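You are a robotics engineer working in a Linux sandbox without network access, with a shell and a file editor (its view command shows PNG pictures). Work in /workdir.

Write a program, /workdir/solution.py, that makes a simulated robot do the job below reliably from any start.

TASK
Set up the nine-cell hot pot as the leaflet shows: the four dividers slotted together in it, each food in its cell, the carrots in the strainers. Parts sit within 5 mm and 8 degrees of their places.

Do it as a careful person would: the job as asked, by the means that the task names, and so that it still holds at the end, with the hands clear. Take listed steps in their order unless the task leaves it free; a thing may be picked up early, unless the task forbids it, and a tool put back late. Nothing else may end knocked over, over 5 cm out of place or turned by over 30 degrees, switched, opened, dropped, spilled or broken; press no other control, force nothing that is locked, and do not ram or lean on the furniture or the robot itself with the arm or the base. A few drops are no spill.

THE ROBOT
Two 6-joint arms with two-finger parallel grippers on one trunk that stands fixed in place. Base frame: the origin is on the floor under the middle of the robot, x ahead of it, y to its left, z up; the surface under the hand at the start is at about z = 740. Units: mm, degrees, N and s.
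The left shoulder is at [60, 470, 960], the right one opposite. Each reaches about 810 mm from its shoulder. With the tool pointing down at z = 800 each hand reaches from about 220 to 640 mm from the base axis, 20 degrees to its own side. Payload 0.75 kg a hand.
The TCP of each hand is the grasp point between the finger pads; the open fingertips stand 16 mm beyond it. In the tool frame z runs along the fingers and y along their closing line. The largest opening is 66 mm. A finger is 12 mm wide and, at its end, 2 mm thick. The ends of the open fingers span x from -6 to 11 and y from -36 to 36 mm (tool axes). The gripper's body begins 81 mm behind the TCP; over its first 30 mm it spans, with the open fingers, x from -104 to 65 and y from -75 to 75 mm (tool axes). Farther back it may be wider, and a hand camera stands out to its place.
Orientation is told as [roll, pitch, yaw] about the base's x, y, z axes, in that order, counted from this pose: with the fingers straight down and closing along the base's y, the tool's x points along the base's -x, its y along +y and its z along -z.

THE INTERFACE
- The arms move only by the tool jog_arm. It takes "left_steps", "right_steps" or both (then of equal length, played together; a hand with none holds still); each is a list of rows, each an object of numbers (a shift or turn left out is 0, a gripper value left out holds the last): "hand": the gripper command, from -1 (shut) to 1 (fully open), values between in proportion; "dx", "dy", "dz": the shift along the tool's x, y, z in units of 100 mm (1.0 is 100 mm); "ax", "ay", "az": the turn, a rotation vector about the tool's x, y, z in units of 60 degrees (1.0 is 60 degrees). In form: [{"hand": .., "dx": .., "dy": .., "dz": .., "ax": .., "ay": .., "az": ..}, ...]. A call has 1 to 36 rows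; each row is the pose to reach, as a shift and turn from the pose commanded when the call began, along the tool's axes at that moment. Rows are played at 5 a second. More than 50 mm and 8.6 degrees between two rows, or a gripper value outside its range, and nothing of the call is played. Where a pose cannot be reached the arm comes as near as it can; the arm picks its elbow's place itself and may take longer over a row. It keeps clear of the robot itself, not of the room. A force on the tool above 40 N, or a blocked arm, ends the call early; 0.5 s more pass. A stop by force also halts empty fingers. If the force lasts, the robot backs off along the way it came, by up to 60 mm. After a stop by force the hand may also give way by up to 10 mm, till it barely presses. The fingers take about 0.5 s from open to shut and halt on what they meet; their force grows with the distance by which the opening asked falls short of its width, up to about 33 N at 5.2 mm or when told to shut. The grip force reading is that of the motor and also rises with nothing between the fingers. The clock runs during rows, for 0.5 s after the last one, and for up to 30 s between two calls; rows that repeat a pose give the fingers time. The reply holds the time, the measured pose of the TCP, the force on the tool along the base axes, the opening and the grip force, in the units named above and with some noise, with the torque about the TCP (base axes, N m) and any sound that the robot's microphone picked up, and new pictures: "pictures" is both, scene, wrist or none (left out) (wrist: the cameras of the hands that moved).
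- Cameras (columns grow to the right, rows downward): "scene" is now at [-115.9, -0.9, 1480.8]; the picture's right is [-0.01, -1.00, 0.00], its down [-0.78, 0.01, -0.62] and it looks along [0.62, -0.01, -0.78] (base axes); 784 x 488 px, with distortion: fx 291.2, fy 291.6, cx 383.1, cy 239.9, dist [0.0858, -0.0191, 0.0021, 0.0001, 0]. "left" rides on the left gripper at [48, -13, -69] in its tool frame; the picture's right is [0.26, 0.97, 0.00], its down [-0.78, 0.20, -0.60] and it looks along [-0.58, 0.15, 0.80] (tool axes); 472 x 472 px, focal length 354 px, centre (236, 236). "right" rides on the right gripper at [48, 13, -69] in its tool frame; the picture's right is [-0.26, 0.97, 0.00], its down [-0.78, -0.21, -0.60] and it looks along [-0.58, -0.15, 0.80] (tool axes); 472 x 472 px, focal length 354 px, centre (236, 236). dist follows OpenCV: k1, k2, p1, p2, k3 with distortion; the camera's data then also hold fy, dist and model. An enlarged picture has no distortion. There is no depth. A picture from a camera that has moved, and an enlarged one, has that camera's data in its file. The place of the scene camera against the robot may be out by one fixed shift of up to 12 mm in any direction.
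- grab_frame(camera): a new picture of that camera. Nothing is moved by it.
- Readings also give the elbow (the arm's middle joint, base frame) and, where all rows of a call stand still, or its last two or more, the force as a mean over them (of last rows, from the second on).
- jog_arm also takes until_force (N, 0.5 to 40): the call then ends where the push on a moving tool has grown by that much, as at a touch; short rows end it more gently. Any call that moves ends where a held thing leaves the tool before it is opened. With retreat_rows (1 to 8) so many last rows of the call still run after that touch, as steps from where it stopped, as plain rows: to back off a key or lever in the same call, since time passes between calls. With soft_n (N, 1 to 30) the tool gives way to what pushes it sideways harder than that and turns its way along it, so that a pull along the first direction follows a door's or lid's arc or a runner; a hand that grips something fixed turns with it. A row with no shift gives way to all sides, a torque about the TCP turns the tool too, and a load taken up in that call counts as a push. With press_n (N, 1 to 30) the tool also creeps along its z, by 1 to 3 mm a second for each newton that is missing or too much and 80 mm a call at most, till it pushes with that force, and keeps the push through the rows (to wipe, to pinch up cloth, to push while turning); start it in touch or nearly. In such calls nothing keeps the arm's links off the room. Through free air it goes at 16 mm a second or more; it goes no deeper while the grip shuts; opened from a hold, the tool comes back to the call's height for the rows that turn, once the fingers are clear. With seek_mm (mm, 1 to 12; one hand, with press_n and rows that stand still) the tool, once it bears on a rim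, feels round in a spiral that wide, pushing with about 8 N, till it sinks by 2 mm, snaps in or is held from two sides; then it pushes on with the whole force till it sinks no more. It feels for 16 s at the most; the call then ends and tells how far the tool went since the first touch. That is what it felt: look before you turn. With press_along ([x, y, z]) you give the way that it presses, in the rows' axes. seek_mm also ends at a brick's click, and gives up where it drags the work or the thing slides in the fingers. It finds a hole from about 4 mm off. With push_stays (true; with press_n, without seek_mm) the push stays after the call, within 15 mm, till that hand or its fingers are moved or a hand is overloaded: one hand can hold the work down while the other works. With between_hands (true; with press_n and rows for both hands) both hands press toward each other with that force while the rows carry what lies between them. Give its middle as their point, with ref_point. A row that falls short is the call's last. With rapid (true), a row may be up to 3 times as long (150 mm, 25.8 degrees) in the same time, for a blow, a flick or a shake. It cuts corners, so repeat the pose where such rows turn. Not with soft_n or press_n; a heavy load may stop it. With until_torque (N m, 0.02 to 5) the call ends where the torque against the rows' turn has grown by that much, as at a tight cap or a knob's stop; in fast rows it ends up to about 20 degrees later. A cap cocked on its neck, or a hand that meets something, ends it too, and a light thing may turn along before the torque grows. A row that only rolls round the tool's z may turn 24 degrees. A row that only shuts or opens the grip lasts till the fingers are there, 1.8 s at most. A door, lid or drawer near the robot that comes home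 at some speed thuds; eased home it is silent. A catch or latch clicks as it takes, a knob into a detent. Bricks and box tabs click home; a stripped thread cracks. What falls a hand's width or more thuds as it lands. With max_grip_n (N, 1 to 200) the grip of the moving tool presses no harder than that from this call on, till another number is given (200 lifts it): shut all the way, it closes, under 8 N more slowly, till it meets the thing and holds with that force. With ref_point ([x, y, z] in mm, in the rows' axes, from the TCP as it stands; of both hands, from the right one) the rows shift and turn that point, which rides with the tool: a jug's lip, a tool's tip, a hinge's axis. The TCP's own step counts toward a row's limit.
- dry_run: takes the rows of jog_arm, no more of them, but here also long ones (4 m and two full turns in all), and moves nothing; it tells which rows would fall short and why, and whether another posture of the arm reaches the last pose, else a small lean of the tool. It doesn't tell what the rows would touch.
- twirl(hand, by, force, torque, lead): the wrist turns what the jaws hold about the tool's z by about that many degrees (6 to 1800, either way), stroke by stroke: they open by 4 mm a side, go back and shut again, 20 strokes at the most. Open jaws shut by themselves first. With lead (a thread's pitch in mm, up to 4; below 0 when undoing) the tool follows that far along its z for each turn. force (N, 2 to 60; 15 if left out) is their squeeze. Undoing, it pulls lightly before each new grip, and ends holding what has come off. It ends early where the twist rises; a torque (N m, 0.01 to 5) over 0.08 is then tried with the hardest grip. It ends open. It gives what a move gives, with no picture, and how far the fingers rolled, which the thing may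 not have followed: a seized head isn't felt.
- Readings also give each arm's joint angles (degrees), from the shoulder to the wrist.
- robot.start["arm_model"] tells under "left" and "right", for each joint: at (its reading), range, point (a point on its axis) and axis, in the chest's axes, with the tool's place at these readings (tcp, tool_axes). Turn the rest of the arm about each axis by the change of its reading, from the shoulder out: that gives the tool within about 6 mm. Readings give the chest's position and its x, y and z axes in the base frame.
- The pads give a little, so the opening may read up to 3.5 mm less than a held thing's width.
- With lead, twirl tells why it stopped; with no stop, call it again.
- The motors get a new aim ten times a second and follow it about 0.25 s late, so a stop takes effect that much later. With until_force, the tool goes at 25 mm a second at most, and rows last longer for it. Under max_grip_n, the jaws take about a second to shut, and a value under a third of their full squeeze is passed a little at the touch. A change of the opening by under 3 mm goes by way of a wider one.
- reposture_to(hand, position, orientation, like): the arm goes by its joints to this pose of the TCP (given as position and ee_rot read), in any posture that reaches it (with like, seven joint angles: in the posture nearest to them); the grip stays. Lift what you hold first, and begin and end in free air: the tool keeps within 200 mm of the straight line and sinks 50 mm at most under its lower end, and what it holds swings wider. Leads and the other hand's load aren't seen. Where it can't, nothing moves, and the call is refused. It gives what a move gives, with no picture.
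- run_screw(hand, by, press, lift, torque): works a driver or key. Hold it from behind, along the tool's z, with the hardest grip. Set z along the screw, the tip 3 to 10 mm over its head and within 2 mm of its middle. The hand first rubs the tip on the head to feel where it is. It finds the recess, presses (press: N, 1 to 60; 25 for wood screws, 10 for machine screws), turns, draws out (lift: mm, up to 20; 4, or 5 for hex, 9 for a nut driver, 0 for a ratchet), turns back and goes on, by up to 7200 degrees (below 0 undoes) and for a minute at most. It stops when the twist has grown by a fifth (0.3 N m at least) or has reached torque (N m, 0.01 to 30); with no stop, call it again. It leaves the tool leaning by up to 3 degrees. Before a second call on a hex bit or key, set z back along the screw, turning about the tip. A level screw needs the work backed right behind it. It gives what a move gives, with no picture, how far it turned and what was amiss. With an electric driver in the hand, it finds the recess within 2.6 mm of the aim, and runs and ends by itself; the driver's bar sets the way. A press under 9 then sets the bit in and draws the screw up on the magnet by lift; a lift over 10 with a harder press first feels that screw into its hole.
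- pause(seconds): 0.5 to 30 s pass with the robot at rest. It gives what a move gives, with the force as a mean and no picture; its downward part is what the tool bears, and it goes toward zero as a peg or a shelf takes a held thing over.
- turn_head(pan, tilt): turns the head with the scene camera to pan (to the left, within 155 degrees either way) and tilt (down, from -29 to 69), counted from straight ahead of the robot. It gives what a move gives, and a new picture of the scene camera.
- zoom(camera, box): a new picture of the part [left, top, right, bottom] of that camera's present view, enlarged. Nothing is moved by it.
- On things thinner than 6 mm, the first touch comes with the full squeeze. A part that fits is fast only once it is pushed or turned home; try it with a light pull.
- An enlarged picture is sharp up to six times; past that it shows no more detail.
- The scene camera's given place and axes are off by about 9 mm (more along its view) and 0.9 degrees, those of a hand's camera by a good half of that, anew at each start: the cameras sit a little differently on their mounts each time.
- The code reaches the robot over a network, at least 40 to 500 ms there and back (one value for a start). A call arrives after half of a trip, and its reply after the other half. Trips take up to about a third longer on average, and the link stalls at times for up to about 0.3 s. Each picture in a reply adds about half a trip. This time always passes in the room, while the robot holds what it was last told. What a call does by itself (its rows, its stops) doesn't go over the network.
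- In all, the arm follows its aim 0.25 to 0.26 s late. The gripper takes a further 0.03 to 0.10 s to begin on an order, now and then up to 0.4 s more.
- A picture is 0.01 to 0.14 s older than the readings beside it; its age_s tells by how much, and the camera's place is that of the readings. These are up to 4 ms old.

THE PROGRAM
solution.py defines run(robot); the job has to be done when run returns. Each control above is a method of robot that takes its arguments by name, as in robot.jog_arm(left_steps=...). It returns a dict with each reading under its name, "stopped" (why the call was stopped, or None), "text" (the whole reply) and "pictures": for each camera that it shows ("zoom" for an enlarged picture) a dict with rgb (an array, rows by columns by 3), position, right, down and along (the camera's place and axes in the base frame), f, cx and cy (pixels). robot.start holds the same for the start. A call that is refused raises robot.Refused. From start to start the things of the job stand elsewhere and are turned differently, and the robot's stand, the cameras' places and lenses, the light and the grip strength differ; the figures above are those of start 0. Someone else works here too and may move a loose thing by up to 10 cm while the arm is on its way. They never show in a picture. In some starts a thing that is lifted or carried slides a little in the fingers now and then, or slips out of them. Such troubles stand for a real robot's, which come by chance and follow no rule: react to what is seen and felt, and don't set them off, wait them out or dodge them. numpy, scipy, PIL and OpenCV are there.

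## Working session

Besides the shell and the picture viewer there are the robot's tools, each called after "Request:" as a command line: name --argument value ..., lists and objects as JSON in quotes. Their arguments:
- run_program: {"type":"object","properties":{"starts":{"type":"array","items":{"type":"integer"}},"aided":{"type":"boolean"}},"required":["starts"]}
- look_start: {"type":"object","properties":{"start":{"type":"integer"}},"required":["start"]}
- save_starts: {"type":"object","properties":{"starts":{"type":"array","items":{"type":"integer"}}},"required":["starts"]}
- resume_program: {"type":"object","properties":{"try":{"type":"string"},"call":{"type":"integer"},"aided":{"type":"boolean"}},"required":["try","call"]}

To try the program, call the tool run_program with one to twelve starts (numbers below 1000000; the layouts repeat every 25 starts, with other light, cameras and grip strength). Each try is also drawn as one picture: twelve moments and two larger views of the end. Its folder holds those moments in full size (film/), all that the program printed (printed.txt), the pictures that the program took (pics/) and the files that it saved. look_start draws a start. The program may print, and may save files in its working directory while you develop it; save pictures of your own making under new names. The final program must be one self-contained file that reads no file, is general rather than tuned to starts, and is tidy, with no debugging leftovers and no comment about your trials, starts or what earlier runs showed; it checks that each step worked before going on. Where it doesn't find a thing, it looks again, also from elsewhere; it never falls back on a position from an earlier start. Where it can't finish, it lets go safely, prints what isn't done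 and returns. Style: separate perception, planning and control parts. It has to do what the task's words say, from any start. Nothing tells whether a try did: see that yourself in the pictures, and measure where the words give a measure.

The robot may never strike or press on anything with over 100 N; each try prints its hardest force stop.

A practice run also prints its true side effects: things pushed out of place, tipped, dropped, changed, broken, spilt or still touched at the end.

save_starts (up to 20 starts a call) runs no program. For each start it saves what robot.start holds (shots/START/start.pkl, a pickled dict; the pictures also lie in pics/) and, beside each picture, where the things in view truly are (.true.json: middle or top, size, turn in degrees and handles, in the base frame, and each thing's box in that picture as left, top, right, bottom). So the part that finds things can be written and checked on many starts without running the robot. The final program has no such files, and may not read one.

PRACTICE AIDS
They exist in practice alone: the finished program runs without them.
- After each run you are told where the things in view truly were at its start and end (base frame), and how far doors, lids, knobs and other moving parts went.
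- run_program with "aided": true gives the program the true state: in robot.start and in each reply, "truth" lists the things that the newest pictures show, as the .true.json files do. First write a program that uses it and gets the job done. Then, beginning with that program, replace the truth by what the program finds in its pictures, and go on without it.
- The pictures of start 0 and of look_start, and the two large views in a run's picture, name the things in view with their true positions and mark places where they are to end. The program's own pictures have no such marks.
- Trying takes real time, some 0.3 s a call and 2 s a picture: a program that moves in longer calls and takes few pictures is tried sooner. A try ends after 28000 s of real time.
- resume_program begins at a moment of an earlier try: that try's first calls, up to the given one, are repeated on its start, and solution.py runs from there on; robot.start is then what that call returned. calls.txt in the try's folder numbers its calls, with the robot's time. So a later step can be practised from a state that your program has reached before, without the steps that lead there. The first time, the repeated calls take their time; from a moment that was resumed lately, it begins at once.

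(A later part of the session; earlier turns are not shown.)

```bash
cd /workdir && ls -la . src dev runs && wc -l src/* dev/*.py && cat src/a_geometry.py
```

```text
.:
total 56
drwxr-xr-x  8 agent agent  4096 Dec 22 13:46 .
drwxr-xr-x 22 root  root   4096 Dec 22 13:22 ..
drwxr-xr-x  2 agent agent  4096 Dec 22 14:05 dev
drwxr-xr-x  2 agent agent  4096 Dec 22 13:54 pics
drwxr-xr-x 13 agent agent  4096 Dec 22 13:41 runs
drwxr-xr-x 27 agent agent  4096 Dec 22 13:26 shots
-rw-r--r--  1 agent agent 17099 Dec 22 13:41 solution.py
drwxr-xr-x  2 agent agent  4096 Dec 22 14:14 src
drwxr-xr-x  3 agent agent  4096 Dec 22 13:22 start0

dev:
total 80896
drwxr-xr-x 2 agent agent     4096 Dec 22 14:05 .
drwxr-xr-x 8 agent agent     4096 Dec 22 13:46 ..
-rw-r--r-- 1 agent agent      398 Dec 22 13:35 anj.py
-rw-r--r-- 1 agent agent     2005 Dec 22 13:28 base0.py
-rw-r--r-- 1 agent agent     2265 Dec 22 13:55 div.py
-rw-r--r-- 1 agent agent     1100 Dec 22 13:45 dl.py
-rw-r--r-- 1 agent agent     1218 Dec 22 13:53 fing.pkl
-rw-r--r-- 1 agent agent     1323 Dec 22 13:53 fing.py
-rw-r--r-- 1 agent agent     2710 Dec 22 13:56 food.py
-rw-r--r-- 1 agent agent 82561007 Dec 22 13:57 foodg.pkl
-rw-r--r-- 1 agent agent     1857 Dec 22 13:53 gen.py
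-rw-r--r-- 1 agent agent     1941 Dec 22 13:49 geo.py
-rw-r--r-- 1 agent agent     1381 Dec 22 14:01 hv.py
-rw-r--r-- 1 agent agent     1314 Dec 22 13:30 kin0.py
-rw-r--r-- 1 agent agent    81044 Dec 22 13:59 kin1.pkl
-rw-r--r-- 1 agent agent      989 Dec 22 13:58 kin1.py
-rw-r--r-- 1 agent agent      585 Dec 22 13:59 kin2.py
-rw-r--r-- 1 agent agent     2206 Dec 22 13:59 kin3.py
-rw-r--r-- 1 agent agent    57556 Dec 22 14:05 lay.pkl
-rw-r--r-- 1 agent agent     1052 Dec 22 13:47 lib.py
-rw-r--r-- 1 agent agent      610 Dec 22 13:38 log.py
-rw-r--r-- 1 agent agent      575 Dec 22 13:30 mont.py
-rw-r--r-- 1 agent agent     2293 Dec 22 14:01 mounts.pkl
-rw-r--r-- 1 agent agent     5716 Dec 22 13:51 potG.pkl
-rw-r--r-- 1 agent agent     5716 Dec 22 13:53 potG2.pkl
-rw-r--r-- 1 agent agent     2572 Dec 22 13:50 potfit.py
-rw-r--r-- 1 agent agent    12506 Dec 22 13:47 potfits.pkl
-rw-r--r-- 1 agent agent      794 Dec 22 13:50 potgeo.py
-rw-r--r-- 1 agent agent     1214 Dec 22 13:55 t.pkl
-rw-r--r-- 1 agent agent     1998 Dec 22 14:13 t1.py

runs:
total 52
drwxr-xr-x 13 agent agent 4096 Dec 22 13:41 .
drwxr-xr-x  8 agent agent 4096 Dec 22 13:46 ..
drwxr-xr-x  3 agent agent 4096 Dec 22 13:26 003_start1
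drwxr-xr-x  4 agent agent 4096 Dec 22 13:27 004_start0
drwxr-xr-x  4 agent agent 4096 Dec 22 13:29 005_start0
drwxr-xr-x  4 agent agent 4096 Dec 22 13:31 006_start0
drwxr-xr-x  4 agent agent 4096 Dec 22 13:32 007_start0
drwxr-xr-x  4 agent agent 4096 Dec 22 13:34 008_start1
drwxr-xr-x  4 agent agent 4096 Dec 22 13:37 009_start1
drwxr-xr-x  4 agent agent 4096 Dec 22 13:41 010_start0
drwxr-xr-x  4 agent agent 4096 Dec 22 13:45 011_start0
drwxr-xr-x  4 agent agent 4096 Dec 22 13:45 011_start16
drwxr-xr-x  4 agent agent 4096 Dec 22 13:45 011_start5

src:
total 88
drwxr-xr-x 2 agent agent  4096 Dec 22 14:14 .
drwxr-xr-x 8 agent agent  4096 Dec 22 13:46 ..
-rw-r--r-- 1 agent agent  5553 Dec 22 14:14 a_geometry.py
-rw-r--r-- 1 agent agent  4938 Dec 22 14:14 c_shapes.py
-rw-r--r-- 1 agent agent  6950 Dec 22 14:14 d_parts.py
-rw-r--r-- 1 agent agent 11406 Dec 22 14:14 e_fit.py
-rw-r--r-- 1 agent agent  4234 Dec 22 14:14 f_find.py
-rw-r--r-- 1 agent agent  4485 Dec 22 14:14 g_calibration.py
-rw-r--r-- 1 agent agent  2970 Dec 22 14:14 h_world.py
-rw-r--r-- 1 agent agent 12700 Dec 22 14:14 i_sight.py
-rw-r--r-- 1 agent agent  7424 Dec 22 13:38 m_control.py
  164 src/a_geometry.py
  105 src/c_shapes.py
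  147 src/d_parts.py
  219 src/e_fit.py
   80 src/f_find.py
   96 src/g_calibration.py
   73 src/h_world.py
  238 src/i_sight.py
  158 src/m_control.py
    6 dev/anj.py
   38 dev/base0.py
   36 dev/div.py
   17 dev/dl.py
   26 dev/fing.py
   42 dev/food.py
   25 dev/gen.py
   30 dev/geo.py
   25 dev/hv.py
   25 dev/kin0.py
   14 dev/kin1.py
   11 dev/kin2.py
   26 dev/kin3.py
   18 dev/lib.py
   14 dev/log.py
   13 dev/mont.py
   43 dev/potfit.py
   14 dev/potgeo.py
   30 dev/t1.py
 1733 total
"""Sets up the nine-cell hot pot.

The arms cannot work upright where the pot stands, so the pot is drawn near, filled in the
leaflet's order (dividers, strainers, tofu and corn, the other foods) and slid back.
Lengths are in mm; poses are 4 x 4 matrices in the base frame.
"""
import functools
import itertools

import cv2
import numpy as np
from scipy import ndimage
from scipy.spatial.transform import Rotation

# ======================================================================================
# Geometry
# ======================================================================================

DEG = np.pi / 180
X, Y, Z = np.eye(3)
TOOL_DOWN = np.diag([-1.0, 1.0, -1.0])


def unit(v):
    v = np.asarray(v, float)
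    return v / np.maximum(np.linalg.norm(v, axis=-1, keepdims=True), 1e-12)


def wrap(angle, period=2 * np.pi):
    return (angle + period / 2) % period - period / 2


def turn(vector):
    """Rotation matrix of a rotation vector."""
    return cv2.Rodrigues(np.asarray(vector, float))[0]


def turn_vector(matrix):
    return Rotation.from_matrix(matrix[:3, :3]).as_rotvec()


def swing(a, b):
    """The shortest rotation that takes direction a to direction b."""
    axis = np.cross(a, b)
    return turn(unit(axis) * np.arctan2(np.linalg.norm(axis), np.dot(a, b)))


def pose(position=(0, 0, 0), rotation=np.eye(3)):
    result = np.eye(4)
    result[:3, :3], result[:3, 3] = rotation, position
    return result


def flat_pose(x, y, z, yaw=0.0):
    return pose((x, y, z), turn(Z * yaw))


def inverse(p):
    return pose(-p[:3, :3].T @ p[:3, 3], p[:3, :3].T)


def carry(p, points):
    """Points of a frame, told in the frame that its pose p is given in."""
    return np.asarray(points, float) @ p[:3, :3].T + p[:3, 3]


def shifted(p, shift):
    return pose(p[:3, 3] + shift, p[:3, :3])


def at_height(p, z):
    return shifted(p, Z * (z - p[2, 3]))


def nudged(p, twist):
    """The pose shifted (first three numbers) and turned (last three) along its own axes."""
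    return p @ pose(twist[:3], turn(twist[3:]))


def twist_between(a, b):
    step = inverse(a) @ b
    return np.r_[step[:3, 3], turn_vector(step)]


def gap(a, b):
    """Distance and angle between two poses."""
    twist = twist_between(a, b)
    return np.linalg.norm(twist[:3]), np.linalg.norm(twist[3:])


def yaw_of(p):
    return np.arctan2(p[1, 0], p[0, 0])


def tilt_of(p):
    return np.arccos(np.clip(p[2, 2], -1, 1))


def tool_pose(position, yaw, along=-Z):
    """A hand turned by yaw about the vertical, then leaned so that its fingers point along."""
    return pose(position, swing(-Z, unit(along)) @ turn(Z * yaw) @ TOOL_DOWN)


def tool_yaw(p):
    return yaw_of(swing(p[:3, 2], -Z) @ p[:3, :3] @ TOOL_DOWN)


class Chain:
    """Kinematics of one arm: waist, shoulder, elbow and a roll-pitch-roll wrist."""

    WRIST_TO_TOOL = np.array([[0.0, 0, 1], [0, 1, 0], [-1, 0, 0]])
    MASSES = (0.8, 0.7, 0.7)

    def __init__(self, model, chest):
        points = np.array(model["point"]) + chest
        self.shoulder = points[1]
        self.upper = np.linalg.norm(points[3] - points[1])
        self.fore = np.linalg.norm(points[5] - points[3])
        self.hand = np.linalg.norm(np.array(model["tcp"]) + chest - points[5])

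    def frames(self, q):
        """The tool's pose, and a point on each joint's axis with that axis."""
        rotation, place, points, axes = np.eye(3), self.shoulder, [], []
        for axis, angle, length in zip((Z, Y, Y, X, Y, X), q, (0, self.upper, self.fore, 0, 0, self.hand)):
            points.append(place)
            axes.append(rotation @ axis)
            rotation = rotation @ turn(axis * angle)
            place = place + rotation[:, 0] * length
        return pose(place, rotation @ self.WRIST_TO_TOOL), np.array(points), np.array(axes)

    def tool(self, q):
        return self.frames(q)[0]

    def to_wrist(self, tool):
        return tool[:3, 3] - tool[:3, 2] * self.hand - self.shoulder

    def joints(self, tool):
        wrist = self.to_wrist(tool)
        span = min(np.linalg.norm(wrist), self.upper + self.fore - 0.5)
        elbow = np.arccos(np.clip((span**2 - self.upper**2 - self.fore**2) / (2 * self.upper * self.fore), -1, 1))
        waist = np.arctan2(wrist[1], wrist[0])
        shoulder = -np.arctan2(wrist[2], np.hypot(*wrist[:2]))
        shoulder -= np.arctan2(self.fore * np.sin(elbow), self.upper + self.fore * np.cos(elbow))
        m = (turn(Z * waist) @ turn(Y * (shoulder + elbow))).T @ tool[:3, :3] @ self.WRIST_TO_TOOL.T
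        return np.array([waist, shoulder, elbow, np.arctan2(m[1, 0], -m[2, 0]),
                         np.arccos(np.clip(m[0, 0], -1, 1)), np.arctan2(m[0, 1], m[0, 2])])

    def slack(self, tool):
        """How much farther the arm could stretch."""
        return self.upper + self.fore - np.linalg.norm(self.to_wrist(tool))

    def reaches(self, tool, slack=12.0):
        q = self.joints(tool) / DEG
        return self.slack(tool) > slack and q[2] < 150 and abs(q[3]) < 100 and 12 < q[4] < 119 and abs(q[5]) < 166

    def loads(self, q):
        """Rough torque of the arm's own weight about each joint (N m)."""
        tool, points, axes = self.frames(q)
        lumps = (points[2], points[3], (points[3] + tool[:3, 3]) / 2 - 15 * tool[:3, 0])
        torques = np.zeros(6)
        for lump, mass, joints in zip(lumps, self.MASSES, (2, 3, 6)):
            moment = np.cross(lump - points[:joints], -Z * mass * 9.81e-3)
            torques[:joints] += np.sum(moment * axes[:joints], axis=1)
        return torques
```

```bash
cd /workdir && cat src/c_shapes.py src/d_parts.py
```

```text
# ======================================================================================
# Perception: shapes of the parts
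# ======================================================================================


class Shape:
    """What a camera sees of a part: edge pieces, outlines of convex bodies, and boxes that hide."""

    OUTLINE_PIECES = 28

    def __init__(self):
        self.ends = np.zeros((0, 2, 3))
        self.faces = np.zeros((0, 2, 3))
        self.radius = np.zeros(0)
        self.weight = np.zeros(0)
        self.bodies = []
        self.boxes = []

    def line(self, points, piece=15.0, weight=1.0, faces=((0, 0, 0), (0, 0, 0)), radius=0.0):
        """An edge; it shows if one of its faces is turned to the camera. A radius makes it a rod."""
        points = np.array(points, float)
            cuts = np.linspace(a, b, max(1, round(np.linalg.norm(b - a) / piece)) + 1)
            count = len(cuts) - 1
            for side in (radius, -radius) if radius else (0.0,):
                self.ends = np.concatenate([self.ends, np.stack([cuts[:-1], cuts[1:]], axis=1)])
                self.faces = np.concatenate([self.faces, np.tile(faces, (count, 1, 1))])
                self.radius = np.r_[self.radius, [side] * count]
                self.weight = np.r_[self.weight, [weight] * count]

    def ring(self, radius, z, count=20, weight=1.0, outside_only=False):
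        points = circle(radius / np.cos(np.pi / count) ** (2 / 3), z, count)
        for a, b in zip(points, np.roll(points, -1, axis=0)):
            out = unit((a + b) * (1, 1, 0)) * outside_only
            self.line([a, b], 100, weight, (out, out))

    def box(self, a, b):
        self.boxes.append((pose((np.array(a) + b) / 2), np.abs(np.array(b) - a) / 2))

    @staticmethod
    def joined(placed):
        """One shape made of (shape, pose) pairs."""
        whole = Shape()
        for shape, place in placed:
            whole.ends = np.concatenate([whole.ends, carry(place, shape.ends)])
            whole.faces = np.concatenate([whole.faces, shape.faces @ place[:3, :3].T])
            whole.radius = np.r_[whole.radius, shape.radius]
            whole.weight = np.r_[whole.weight, shape.weight]
            whole.bodies += [carry(place, body) for body in shape.bodies]
            whole.boxes += shape.boxes_at(place)
        return whole

    def boxes_at(self, place):
        return [(place @ centre, half) for centre, half in self.boxes]

    def seen_from(self, eye):
        """Ends and weights of the pieces that face an eye given in the part's frame."""
        middle = self.ends.mean(axis=1)
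        sight = unit(eye - middle)
        facing = np.einsum("nij,nj->ni", self.faces, sight).max(axis=1) >= 0
        aside = unit(np.cross(self.ends[:, 1] - self.ends[:, 0], sight)) * self.radius[:, None]
        outlines = [self.outline(body, eye) for body in self.bodies]
        return (np.concatenate([(self.ends + aside[:, None])[facing]] + outlines),
                np.r_[self.weight[facing], np.ones(len(outlines) * self.OUTLINE_PIECES)])

    def outline(self, body, eye):
        """Short, evenly spread pieces of the outline of a convex cloud of points."""
        local = (body - eye) @ swing(Z, unit(body.mean(axis=0) - eye))
        flat = local[:, :2] / local[:, 2:]
        order = cv2.convexHull(flat.astype(np.float32), returnPoints=False)[:, 0]
        order = np.r_[order, order[0]]
        marks = np.r_[0, np.cumsum(np.linalg.norm(np.diff(flat[order], axis=0), axis=1))]
        wanted = (np.arange(self.OUTLINE_PIECES)[:, None] + (0.15, 0.85)) * marks[-1] / self.OUTLINE_PIECES
        return np.stack([np.interp(wanted, marks, body[order, k]) for k in range(3)], axis=-1)


def circle(radius, z, count):
    angles = np.arange(count) * 2 * np.pi / count
    return np.stack([radius * np.cos(angles), radius * np.sin(angles), np.full(count, z)], axis=1)


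def rectangle(x, y, z):
    return np.array([(x, y, z), (-x, y, z), (-x, -y, z), (x, -y, z), (x, y, z)])


def rounded_square(half, corner, z, steps=3):
    points = []
    for quarter in range(4):
        angles = (quarter + np.linspace(0, 1, steps + 1)) * np.pi / 2
        centre = np.sign([np.cos(angles.mean()), np.sin(angles.mean())]) * (half - corner)
        points += [(centre[0] + corner * np.cos(a), centre[1] + corner * np.sin(a), z) for a in angles]
    return np.array(points + points[:1])


def turned_body(profile):
    """Points of a body of revolution from (radius, height) pairs."""
    return np.concatenate([circle(radius, z, 36) for radius, z in profile])


def rounded_block(low, high, edge):
    corners = np.array(list(itertools.product(*zip(np.add(low, edge), np.subtract(high, edge)))))
    ways = unit(np.array(list(itertools.product((0, 1, 2), repeat=3)))[1:])
    return (corners[:, None] + edge * np.sign(corners - corners.mean(axis=0))[:, None] * ways).reshape(-1, 3)


TABLE = 740.0
TRAY_HALF, TRAY_FLOOR, TRAY_RIM = 105.0, 3.5, 9.2
POT_FLOOR, POT_RIM, POT_WALL = 4.0, 64.0, 115.5
CELL = 76.0
DIVIDER_LENGTH, DIVIDER_HEIGHT = 225.0, 54.0
RACK_HALF, RACK_FLOOR, RACK_PITCH = np.array([85.0, 63.5]), 10.0, 35.0
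CUP_RADIUS, CUP_HEIGHT, CUP_FLOOR = 29.0, 40.0, 2.0
STRAINER_GRIP = np.array([28.5, 0.0, 85.0])
FINGER_TIP = np.array([2.8, 0.0, 16.0])
DIVIDERS = ("lower divider", "upper divider")
FOOD_SIZES = {"tofu": (34, 34), "soup": (40, 26), "carrot": (39, 24), "corn": (43, 25), "mushroom": (45, 24)}
ROUND_FOODS = ("carrot", "corn", "mushroom")


def pot_shape():
    """Origin under the middle; the handles and the guide ribs are on the walls at +y and -y."""
    shape = Shape()
    shape.line(rounded_square(119.0, 13.0, POT_RIM))
    shape.line(rounded_square(114.4, 10.0, POT_RIM + 0.35))
    for quarter in range(4):
        rotation = turn(Z * quarter * np.pi / 2)
        shape.box(rotation @ (115, -109, 3), rotation @ (116.5, 109, 63))
    for side in (-1, 1):
        shape.line([(-25, side * 139.1, 55.2), (25, side * 139.1, 55.2)], radius=3.8)
        for end in (-1, 1):
            shape.line([(end * 35, side * 120, 55.2), (end * 35, side * 129, 55.2)], radius=3.8)
            for rib in (-1, 1):
                inner, outer, lip = end * CELL / 2 + rib * np.array([1.9, 5.85, 4.3])
                for x in (inner, outer):
                    shape.line([(x, side * 106.1, 6), (x, side * 106.1, 48)], weight=0.6)
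                for x in (lip, outer):
                    shape.line([(x, side * 106.1, 55.2), (x, side * 113.5, 55.2)], weight=0.6)
                shape.box((inner, side * 106.1, 3), (outer, side * 114, 48))
    return shape


def divider_shape(slots_up):
    """Origin in the middle, x along the plate, z up."""
    long, high = DIVIDER_LENGTH / 2, DIVIDER_HEIGHT / 2
    slot = np.array([(6, high), (2, high - 7), (2, -0.6), (-2, -0.6), (-2, high - 7), (-6, high)])
    end = np.array([(long - 5, -high), (long, 5 - high), (long, high - 5), (long - 5, high)])
    border = np.concatenate([end, slot + (CELL / 2, 0), slot - (CELL / 2, 0), -end])
    holes = [circle(4.35, 0, 6)[:, :2] + (x, 0) for x in (-87, -65, -12, 12, 65, 87)]
    shape = Shape()
    for face in (-1, 1):
        for loop in [border] + holes:
            points = np.insert(loop, 1, face, axis=1)
            for a, b in zip(points, np.roll(points, -1, axis=0)):
                if loop is border:
                    shape.line([a, b], 14, faces=(face * Y, unit(np.cross(Y, b - a))))
                else:
                    shape.line([a, b], weight=0.3, faces=(face * Y, face * Y))
    shape.box((2.5 - long, -0.4, 1.5 - high), (long - 2.5, 0.4, high - 1.5))
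    return Shape.joined([(shape, pose(rotation=turn(X * np.pi * (not slots_up))))])


def strainer_shape():
    """Origin under the middle of the cup, x toward the handle."""
    shape = Shape()
    grip = np.array([6.0, 7.0, 15.0])
    shape.bodies = [turned_body([(CUP_RADIUS - 0.5, 1), (CUP_RADIUS, CUP_HEIGHT)]),
                    rounded_block(STRAINER_GRIP - grip, STRAINER_GRIP + grip, 3.3)]
    shape.ring(CUP_RADIUS - 0.3, CUP_HEIGHT, 24, 0.6)
    for out, side in itertools.product((-1, 1), repeat=2):
        stem = [(STRAINER_GRIP[0] + 1.4 * out, 5 * side, z) for z in (42, 68)]
        shape.line(stem, 7, 0.7, (out * X, side * Y))
    for k in range(24):
        rotation = turn(Z * k * np.pi / 12)
        hole = (circle(3.6, CUP_RADIUS, 6)[:, ::-1] + Z * (26.2 if k % 2 else 13.2)) @ rotation.T
        shape.line(np.r_[hole, hole[:1]], weight=0.25, faces=(rotation @ (1, 0, -0.25),) * 2)
    shape.box(STRAINER_GRIP - grip + 2.5, STRAINER_GRIP + grip - 2.5)
    for k in range(10):
        wall = flat_pose(0, 0, 0, k * np.pi / 5) @ pose((26.2, 0, 21))
        shape.boxes.append((wall, np.array([0.4, 8.5, 17.5])))
    return shape


def food_shape(kind):
    """Origin under the middle."""
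    shape = Shape()
    if kind == "tofu":
        shape.bodies = [rounded_block((-17, -17, 0), (17, 17, 33.8), 2.5)]
        shape.line(rectangle(16.3, 16.3, 33.1), 8, 0.3)
    elif kind == "soup":
        shape.bodies = [rounded_block((-20, -20, 0), (20, 20, 25.8), 3.5)]
        shape.line(rectangle(19, 19, 24.8), 9, 0.3)
    elif kind == "carrot":
        shape.bodies = [turned_body([(18.5, 0), (19.5, 1), (19.5, 22.8), (18.5, 23.8)])]
        shape.ring(19.1, 23.5, 16, 0.4)
    elif kind == "corn":
        shape.bodies = [turned_body([(19.2, 0.4), (21.6, 4.4), (21.6, 21.2), (19.2, 24.8)])]
        shape.ring(13.0, 24.8, 16, 0.7)
    else:
        shape.bodies = [turned_body([(21.5, 1.4), (22.7, 7.4), (21.3, 14.4), (14.3, 20.4), (5, 24)])]
        for k in range(6):
            shape.line(np.array([(3, 0, 23.9), (10.5, 0, 22.6)]) @ turn(Z * (k + 0.5) * np.pi / 3).T, 4, 0.8, radius=0.72)
    shape.box((-13, -13, 2), (13, 13, 15 if kind == "mushroom" else FOOD_SIZES[kind][1] - 2.5))
    return shape


def edge_shape(points):
    shape = Shape()
    shape.line(points)
    return shape


def finger_corners(side, opening, back):
    """Corners of a finger's section, back mm behind its tip."""
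    return np.array([(x, side * (opening / 2 + y), FINGER_TIP[2] - back)
                     for x in (-1.7 - 0.353 * back, 8.1 + 0.206 * back)
                     for y in (0.0985 * back, 2.1 + 0.433 * back)])


def fingers_shape(opening):
    """The fingers' outline as their own camera sees it, in the tool's frame."""
    shape = Shape()
    for side in (-1, 1):
        tip = finger_corners(side, opening, 0)
        shape.line([tip[0] + X, tip[2] - X], 2.4)
        shape.line([tip[0], finger_corners(side, opening, 40)[0]], 4)
        shape.line([tip[3], finger_corners(side, opening, 25)[3]], 3)
    return shape


def hand_pieces(opening):
    """The convex pieces of a hand in the tool's frame, each as its 2 x 2 x 2 corners."""
    def section(side, back, half_width, inner, outer):
        return [[(FINGER_TIP[0] + x, side * (opening / 2 + y), FINGER_TIP[2] - back) for y in (inner, outer)]
                for x in (-half_width, half_width)]

    pieces = []
    for side in (-1, 1):
        tip, knuckle, root = section(side, 0, 5, 0, 2), section(side, 63, 24, 5, 29.5), section(side, 92, 29, 5, 29.5)
        pieces += [[tip, knuckle], [knuckle, root]]
    for spans in (((-35, 35), (-75, 75), (-111, -74)), ((35, 66), (-27, 27), (-100, -64)),
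                  ((-104, -35), (-27, 27), (-145, -81)), ((-35, 35), (-38, 38), (-235, -111))):
        pieces.append(np.reshape(list(itertools.product(*spans)), (2, 2, 2, 3)))
    return np.array(pieces, float)


SHAPES = {"pot": pot_shape(), "strainer": strainer_shape(),
          "tray": edge_shape(rounded_square(TRAY_HALF, 13, TRAY_RIM)),
          "rack": edge_shape(rectangle(*RACK_HALF, RACK_FLOOR - 0.9)),
          "lower divider": divider_shape(True), "upper divider": divider_shape(False),
          **{kind: food_shape(kind) for kind in FOOD_SIZES}}
```

```bash
cd /workdir && cat src/e_fit.py src/f_find.py src/g_calibration.py
```

```text
# ======================================================================================
# Perception: fitting shapes to pictures
# ======================================================================================


def hidden(points, eye, boxes):
    """Which points lie behind one of the (pose, half sizes) boxes, seen from the eye."""
    rays = points.reshape(-1, 3) - eye
    length, rays = np.linalg.norm(rays, axis=1), unit(rays)
    result = np.zeros(len(rays), bool)
    for place, half in boxes:
        to_box = place[:3, 3] - eye
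        near = np.flatnonzero(to_box @ to_box - (rays @ to_box) ** 2 < half @ half)
        middle, local = to_box @ place[:3, :3], rays[near] @ place[:3, :3] + 1e-9
        a, b = (middle - half) / local, (middle + half) / local
        enter = np.maximum(np.minimum(a, b).max(axis=1), 0.0)
        result[near] |= np.minimum(np.maximum(a, b).min(axis=1), length[near]) > enter + 0.5
    return result.reshape(points.shape[:-1])


class View:
    """A picture, the pose of its camera (right, down, along) and the pixels that the robot hides."""

    CHANNELS = np.array([[0.33, 0.34, 0.33], [1.0, -1.0, 0.0], [0.0, 1.0, -1.0]], np.float32)

    def __init__(self, picture):
        self.rgb = np.ascontiguousarray(picture["rgb"], np.uint8)
        self.channels = cv2.GaussianBlur(self.rgb.astype(np.float32) @ self.CHANNELS.T, (0, 0), 0.6)
        axes = np.stack([picture["right"], picture["down"], picture["along"]], axis=1)
        self.told = pose(picture["position"], Rotation.from_matrix(axes).as_matrix())
        self.pose = self.told
        self.focal, self.centre = picture["f"], np.array([picture["cx"], picture["cy"]]) - 0.5
        self.size = np.array(self.rgb.shape[1::-1])
        self.blocked = np.zeros(self.rgb.shape[:2], np.uint8)

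    @property
    def eye(self):
        return self.pose[:3, 3]

    def depth(self, points):
        return (points - self.eye) @ self.pose[:3, 2]

    def project(self, points):
        local = (points - self.eye) @ self.pose[:3, :3]
        return self.centre + self.focal * local[..., :2] / np.maximum(local[..., 2:], 3.0)

    def on_level(self, pixels, z):
        """Where the rays through the pixels meet the height z."""
        flat = (np.asarray(pixels, float) - self.centre) / self.focal
        rays = flat @ self.pose[:3, :2].T + self.pose[:3, 2]
        return self.eye + rays * (z - self.eye[2]) / np.minimum(rays[..., 2:], -1e-3)

    def outline(self, points):
        return cv2.convexHull(np.clip(np.round(self.project(points)), -9000, 9000).astype(np.int32))

    def block(self, points, margin):
        hull = self.outline(points)
        cv2.fillConvexPoly(self.blocked, hull, 1)
        cv2.polylines(self.blocked, [hull], True, 1, max(1, int(2 * margin)))

    def shows(self, pixels):
        inside = np.all((pixels > 2) & (pixels < self.size - 3), axis=-1)
        index = np.clip(np.round(pixels), 0, self.size - 1).astype(int)
        return inside & (self.blocked[index[..., 1], index[..., 0]] == 0)

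    def sample(self, pixels, image=None):
        """The channels (or another image of this view) at pixels of any array shape."""
        image = self.channels if image is None else image
        grid = np.asarray(pixels, np.float32).reshape(len(pixels), -1, 2)
        values = cv2.remap(image, grid, None, cv2.INTER_LINEAR, borderMode=cv2.BORDER_REPLICATE)
        return values.reshape(pixels.shape[:-1] + image.shape[2:])


class Probe:
    """The picture's edges found across each visible piece of a shape at a guessed pose."""

    CANDIDATES = 10
    HALF_CONTRAST = 2.5
    STEP = 0.5

    def __init__(self, view, shape, place, spread, boxes):
        self.view = view
        ends, weight = shape.seen_from(carry(inverse(place), view.eye))
        world = carry(place, ends)
        along = np.linspace(0.1, 0.9, 7)[:, None]
        points = world[:, :1] + along * (world[:, 1:] - world[:, :1])
        pixels = view.project(points)
        length = np.linalg.norm(pixels[:, -1] - pixels[:, 0], axis=1)
        keep = view.shows(pixels).all(axis=1) & (view.depth(points).min(axis=1) > 20) & (length > 1.5)
        keep[keep] = ~hidden(points[keep, ::3], view.eye, list(boxes) + shape.boxes_at(place)).any(axis=1)
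        self.ends, pixels = ends[keep], pixels[keep]
        self.weight = weight[keep] * np.clip(length[keep] / 8, 0.3, 1)
        self.middle = view.project(world[keep].mean(axis=1))
        tangent = unit(pixels[:, -1] - pixels[:, 0])
        self.normal = np.stack([-tangent[:, 1], tangent[:, 0]], axis=1)
        self.blur = np.hypot(0.7, 0.3 * view.focal / view.depth(points[keep, 3]))
        self.slope = (self.offsets(np.array([nudged(place, 1e-3 * column) for column in spread.T])) / 1e-3).T
        self.reach = np.minimum(3 * np.linalg.norm(self.slope, axis=1) + 3 * self.blur + 1, 130)
        if len(self.ends):
            self.search(pixels)

    def search(self, pixels):
        count = max(int(self.reach.max() / self.STEP) + 3, self.CANDIDATES)
        steps = np.arange(-count, count + 1) * self.STEP
        across = pixels[:, None] + steps[None, :, None, None] * self.normal[:, None, None]
        profile = self.view.sample(across).mean(axis=2)
        rise = np.linalg.norm(np.gradient(profile, self.STEP, axis=1), axis=2)
        before, after = np.roll(rise, 1, axis=1), np.roll(rise, -1, axis=1)
        valid = (rise > before) & (rise >= after) & self.view.shows(across[:, :, 3])
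        valid &= np.abs(steps) <= self.reach[:, None]
        crest = np.maximum(rise - 0.7 * ndimage.grey_opening(rise, size=(1, 13)) - 0.4, 0)
        strength = valid * crest / (crest + self.HALF_CONTRAST)
        nearness = 1 - 0.3 * (steps / self.reach[:, None]) ** 2
        best = np.argsort(-strength * nearness, axis=1)[:, :self.CANDIDATES]
        exact = steps + self.STEP * 0.5 * (before - after) / np.minimum(before - 2 * rise + after, -1e-6)
        self.found = np.take_along_axis(np.where(valid, exact, 0), best, axis=1).astype(np.float32)
        self.strength = np.take_along_axis(strength, best, axis=1).astype(np.float32)

    def offsets(self, places):
        """How far across its search line each piece lies, for each of many poses."""
        world = self.ends.reshape(-1, 3) @ places[:, :3, :3].transpose(0, 2, 1) + places[:, None, :3, 3]
        pixels = self.view.project(world).reshape(len(places), -1, 2, 2)
        start, run = pixels[:, :, 0] - self.middle, pixels[:, :, 1] - pixels[:, :, 0]
        crossing = self.normal[:, 0] * run[..., 1] - self.normal[:, 1] * run[..., 0]
        return (start[..., 0] * run[..., 1] - start[..., 1] * run[..., 0]) / np.minimum(crossing, -0.3)

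    def match(self, places, slack):
        """For each pose and piece: the way to the best edge, its support and the tolerance used."""
        tolerance = np.hypot(self.blur, slack * self.reach).astype(np.float32)
        misses = self.found - self.offsets(places).astype(np.float32)[..., None]
        support = self.strength / (1 + 0.25 * (misses / tolerance[:, None]) ** 2) ** 2
        best = support.argmax(axis=2)[..., None]
        return (np.take_along_axis(misses, best, axis=2)[..., 0],
                np.take_along_axis(support, best, axis=2)[..., 0] * self.weight, tolerance)


class Fit:
    """A fitted pose; information is about twists along its own axes, from the pictures alone."""

    def __init__(self, place, support=0.0, amount=0.0, information=np.zeros((6, 6)), state=np.zeros(1)):
        self.pose, self.support, self.amount = place, support, amount
        self.information, self.state = information, state
        self.quality = support / max(amount, 1e-6)
        self.score = support - 0.25 * amount - 0.2 * state @ state

    def good(self, quality=0.42, support=6.0):
        return self.quality > quality and self.support > support


def spread_of(shift, degrees):
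    """Standard deviations of a twist as the columns of a matrix; a zero holds that direction."""
    sizes = np.r_[np.broadcast_to(shift, 3), np.broadcast_to(degrees, 3) * DEG]
    return np.diag(sizes)[:, sizes > 0]


def spread_about(pivot, place, spread):
    """A spread along the axes of the pose pivot, told along the axes of place."""
    seen = inverse(place) @ pivot
    rotation = seen[:3, :3]
    return np.block([[rotation, np.cross(np.eye(3), seen[:3, 3]) @ rotation], [0 * rotation, rotation]]) @ spread


class Fitter:
    """Finds the pose near a guess at which a shape's edges lie on edges of the views."""

    def __init__(self, views, shape, guess, spread, boxes=()):
        self.views, self.shape, self.guess, self.spread, self.boxes = views, shape, guess, spread, boxes
        self.random = np.random.default_rng(0)

    def poses(self, states):
        twists = states @ self.spread.T
        steps = np.tile(np.eye(4), (len(states), 1, 1))
        steps[:, :3, :3], steps[:, :3, 3] = Rotation.from_rotvec(twists[:, 3:]).as_matrix(), twists[:, :3]
        return self.guess @ steps

    def descend(self, state, scale, count, slacks):
        """Lets many starts around a state slide onto the nearest edges; best first."""
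        place = self.poses(state[None])[0]
        probes = [Probe(view, self.shape, place, self.spread * scale, self.boxes) for view in self.views]
        probes = [probe for probe in probes if len(probe.ends)]
        if not probes:
            return [Fit(place, state=state)]
        slope = np.concatenate([probe.slope for probe in probes]) / scale
        states = state + scale * self.random.normal(size=(count, len(state))) * np.linspace(0, 1.4, count)[:, None] ** 0.5
        for slack in slacks:
            places = self.poses(states)
            matches = [probe.match(places, slack) for probe in probes]
            miss, support, tolerance = (np.concatenate(part, axis=-1) for part in zip(*matches))
            weighted = (support / tolerance**2)[:, None] * slope.T
            stiffness = weighted @ slope
            pull = weighted @ miss[..., None] - states[..., None]
            states = states + np.linalg.solve(stiffness + np.eye(len(state)), pull)[..., 0]
        amount = sum(probe.weight.sum() for probe in probes)
        unmix, total, places = np.linalg.pinv(self.spread), support.sum(axis=1), self.poses(states)
        fits = []
        for k in np.argsort(0.2 * np.sum(states**2, axis=1) - total):
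            if all(np.abs(slope @ (states[k] - fit.state)).max() > 2.5 for fit in fits):
                fits.append(Fit(places[k], total[k], amount, unmix.T @ stiffness[k] @ unmix, states[k]))
            if len(fits) == 4:
                break
        return fits

    def polish(self, state):
        return self.descend(state, 0.01, 1, (0.2, 0, 0, 0))[0]

    def best(self, effort=1):
        state = np.zeros(self.spread.shape[1])
        slacks = (0.15, 0.15, 0.1, 0.07, 0.05, 0.03, 0.02, 0.01)
        fits = self.descend(state, 1.0, 40 * effort, slacks)
        for scale, kept in ((0.6, 4), (0.35, 3), (0.12, 2))[0 if effort > 1 else 1:]:
            found = [fit for start in fits[:kept] for fit in self.descend(start.state, scale, 12 * effort, slacks)[:2]]
            fits = sorted((self.polish(fit.state) for fit in found), key=lambda fit: -fit.score)
        return self.polish(fits[0].state)


def fit_shape(views, shape, guess, spread, boxes=(), effort=1):
    return Fitter(views, shape, guess, spread, boxes).best(effort)


# ======================================================================================
# Perception: first guesses from colour and outline
# ======================================================================================

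WORK_AREA = np.array([[160.0, -420.0], [820.0, 500.0]])


def colour_mask(view, kind):
    """The pixels that have the colour of a food or of a strainer's grip, judged against the green table."""
    rgb = cv2.GaussianBlur(view.rgb.astype(np.float32), (0, 0), 1.0) + 1
    red, green, blue = np.moveaxis(rgb, 2, 0)
    table = (red < 0.72 * green) & (blue < 1.04 * green) & (blue > 0.78 * green)
    if table.mean() > 0.05:
        red, green, blue = np.moveaxis(rgb * (80, 145, 134) / np.median(rgb[table], axis=0), 2, 0)
    red, blue = red / green, blue / green
    mask = {"strainer": (blue > 1.6) & (red < 0.6) & (blue * green > 115),
            "carrot": (red > 1.2) & (blue < 0.96),
            "soup": (red > 1.3) & (blue > 0.96),
            "corn": (red > 0.8) & (red < 1.2) & (blue < 0.8),
            "tofu": (red > 0.7) & (red < 1.1) & (blue > 0.82) & (blue < 1.08) & (green > 125),
            "mushroom": (red > 0.76) & (red < 1.3) & (blue > 0.9) & (blue < 1.4) & (green < 115)}[kind]
    return (mask & (view.blocked == 0)).astype(np.float32)


class TopView:
    """The work area as if seen from straight above, true for whatever lies at one height."""

    STEP = 2.0

    def __init__(self, view, level):
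        xs, ys = (np.arange(low, high, self.STEP) for low, high in WORK_AREA.T)
        self.points = np.stack(np.meshgrid(xs, ys, [level], indexing="ij"), axis=-1)[:, :, 0]
        self.view, self.pixels = view, view.project(self.points)
        self.shown = view.shows(self.pixels)

    def peaks(self, score, apart, count):
        tops = np.argwhere((score == ndimage.maximum_filter(score, int(apart / self.STEP) * 2 + 1)) & (score > 0))
        return [tuple(top) for top in tops[np.argsort(-score[tuple(tops.T)])[:count]]]

    def blobs(self, mask, radius, count):
        """Middles of the patches of a mask that have about this radius, clearest first."""
        flat = self.view.sample(self.pixels, mask) * self.shown
        inner, outer = (cv2.GaussianBlur(flat, (0, 0), share * radius / self.STEP) for share in (0.65, 1.4))
        return [self.points[top] for top in self.peaks(inner - outer - 0.07, radius, count)]

    def outlines(self, lines, yaws, count):
        """(x, y, yaw) at which lines along a part's x and y lie best on edges, clearest first."""
        slopes = np.stack(np.gradient(self.view.sample(self.pixels), axis=(0, 1)), axis=-1)
        reach = int(np.linalg.norm(lines, axis=-1).max() / self.STEP) + 2
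        best, best_yaw = np.zeros(self.shown.shape), np.zeros(self.shown.shape)
        for yaw in yaws:
            axes = turn(Z * yaw)[:2, :2].astype(np.float32)
            rises = [np.linalg.norm(slopes @ axis, axis=2) * self.shown for axis in axes.T]
            score = 0
            for k in (0, 1):
                stencil = np.zeros((2 * reach + 1,) * 2, np.float32)
                for line in lines[lines[:, 0, k] == lines[:, 1, k]]:
                    cv2.line(stencil, *np.round(line @ axes.T / self.STEP + reach).astype(int)[:, ::-1].tolist(), 1)
                edge = np.maximum(rises[k] - 2 * rises[1 - k], 0)
                edge = cv2.blur(cv2.dilate(edge / (edge + 4), np.ones((3, 3))), (3, 3))
                score = score + cv2.filter2D(edge, -1, stencil, borderType=cv2.BORDER_CONSTANT)
            best_yaw[score > best] = yaw
            best = np.maximum(best, score)
        return [(*self.points[top][:2], best_yaw[top]) for top in self.peaks(best, 14, count)]


def sides_of(x, y):
    corners = rectangle(x, y, 0)[:, :2]
    return np.stack([corners[:-1], corners[1:]], axis=1)


def coloured_share(view, kind, place, boxes):
    """How much of what should show of a part's coloured body has its colour."""
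    body = carry(place, SHAPES[kind].bodies[-1])
    points = body * 0.85 + body.mean(axis=0) * 0.15
    pixels = view.project(points[~hidden(points, view.eye, boxes)])
    pixels = pixels[view.shows(pixels)]
    return view.sample(pixels, colour_mask(view, kind)).mean() if len(pixels) else 0.0


# ======================================================================================
# Perception: where the cameras and the hands truly are
# ======================================================================================

SCENE_CAMERA_SPREAD = spread_of((7, 7, 13), 0.65)


def find_mount(view, reading, opening):
    """The pose of a hand's camera in the tool's frame, from how it sees its fingers."""
    view.pose = inverse(reading) @ view.told
    spread = spread_about(view.pose, np.eye(4), spread_of((3.5, 3.5, 8), 0.3))
    fit = fit_shape([view], fingers_shape(opening), np.eye(4), spread, effort=6)
    return inverse(fit.pose) @ view.pose, fit


def levelling(camera, seen):
    """The likeliest error of the camera's pose, given that the thing seen stands flat on the table."""
    def flaws(state):
        place = nudged(camera, SCENE_CAMERA_SPREAD @ state) @ inverse(camera) @ seen
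        return np.array([place[2, 3] - TABLE, place[0, 2], place[1, 2]])

    state = np.zeros(6)
    for _ in range(3):
        slope = np.array([flaws(state + 1e-3 * step) - flaws(state) for step in np.eye(6)]).T / 1e-3
        state = state - np.linalg.pinv(slope) @ flaws(state)
    return nudged(np.eye(4), SCENE_CAMERA_SPREAD @ state)


class Calibration:
    """Maps an arm's readings to its true pose: joint offsets, and small twists at base and tool."""

    SPREAD = np.repeat([2.2 * DEG, 12, 0.6 * DEG, 0.4, 0.3 * DEG], [6, 3, 3, 3, 3])
    LOCAL = spread_of(0.7, 0.25) ** 2
    PIVOT = np.array([400.0, 0.0, 800.0])

    def __init__(self, chain):
        self.chain = chain
        self.values, self.covariance = np.zeros(18), np.diag(self.SPREAD**2)
        self.leftover, self.leftover_at = np.zeros(6), np.eye(4)
        side = np.sign(chain.shoulder[1])
        usual = [tool_pose((x, side * y, 850), 0) for x, y in ((300, 0), (300, 300), (450, 100), (550, 300))]
        self.sightings = [(place, place, spread_of(9, 10) ** 2) for place in usual]
        self.solve()

    def ends(self):
        base = pose(self.PIVOT + self.values[6:9], turn(self.values[9:12])) @ pose(-self.PIVOT)
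        return base, nudged(np.eye(4), self.values[12:])

    def modelled(self, reading):
        base, tool = self.ends()
        return base @ self.chain.tool(self.chain.joints(reading) + self.values[:6]) @ tool

    def local(self, place):
        """What the model missed at the newest sighting; it fades with the distance from there."""
        distance, angle = gap(place, self.leftover_at)
        return self.leftover * np.exp(-(distance / 130) ** 2 - (angle / (35 * DEG)) ** 2)

    def true_pose(self, reading):
        place = self.modelled(reading)
        return nudged(place, self.local(place))

    def reading_for(self, place):
        base, tool = self.ends()
        bare = inverse(base) @ nudged(place, -self.local(place)) @ inverse(tool)
        return self.chain.tool(self.chain.joints(bare) - self.values[:6])

    def slope(self, reading):
        tool, points, axes = self.chain.frames(self.chain.joints(reading) + self.values[:6])
        shifts = np.r_[np.cross(axes, tool[:3, 3] - points), np.eye(3), np.cross(np.eye(3), tool[:3, 3] - self.PIVOT)]
        turns = np.r_[axes, np.zeros((3, 3)), np.eye(3)]
        return np.r_[np.c_[shifts @ tool[:3, :3], turns @ tool[:3, :3]], np.eye(6)].T

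    def spread(self, reading):
        slope = self.slope(reading)
        return np.linalg.cholesky(slope @ self.covariance @ slope.T + 2 * self.LOCAL)

    def solve(self):
        for rounds in range(4):
            stiffness, pull = np.diag(self.SPREAD**-2), -self.values / self.SPREAD**2
            for reading, seen, noise in self.sightings:
                miss, slope = twist_between(self.modelled(reading), seen), self.slope(reading)
                weight = np.linalg.inv(noise + self.LOCAL)
                weight /= 1 + (rounds > 0) * miss @ weight @ miss / 20
                stiffness += slope.T @ weight @ slope
                pull += slope.T @ weight @ miss
            self.covariance = np.linalg.inv(stiffness)
            self.values += self.covariance @ pull

    def learn(self, reading, seen, information):
        noise = np.linalg.inv(information + np.linalg.inv(spread_of(30, 20) ** 2))
        self.sightings.append((reading, seen, noise))
        self.solve()
        self.leftover_at = self.modelled(reading)
        self.leftover = self.LOCAL @ np.linalg.solve(self.LOCAL + noise, twist_between(self.leftover_at, seen))
```

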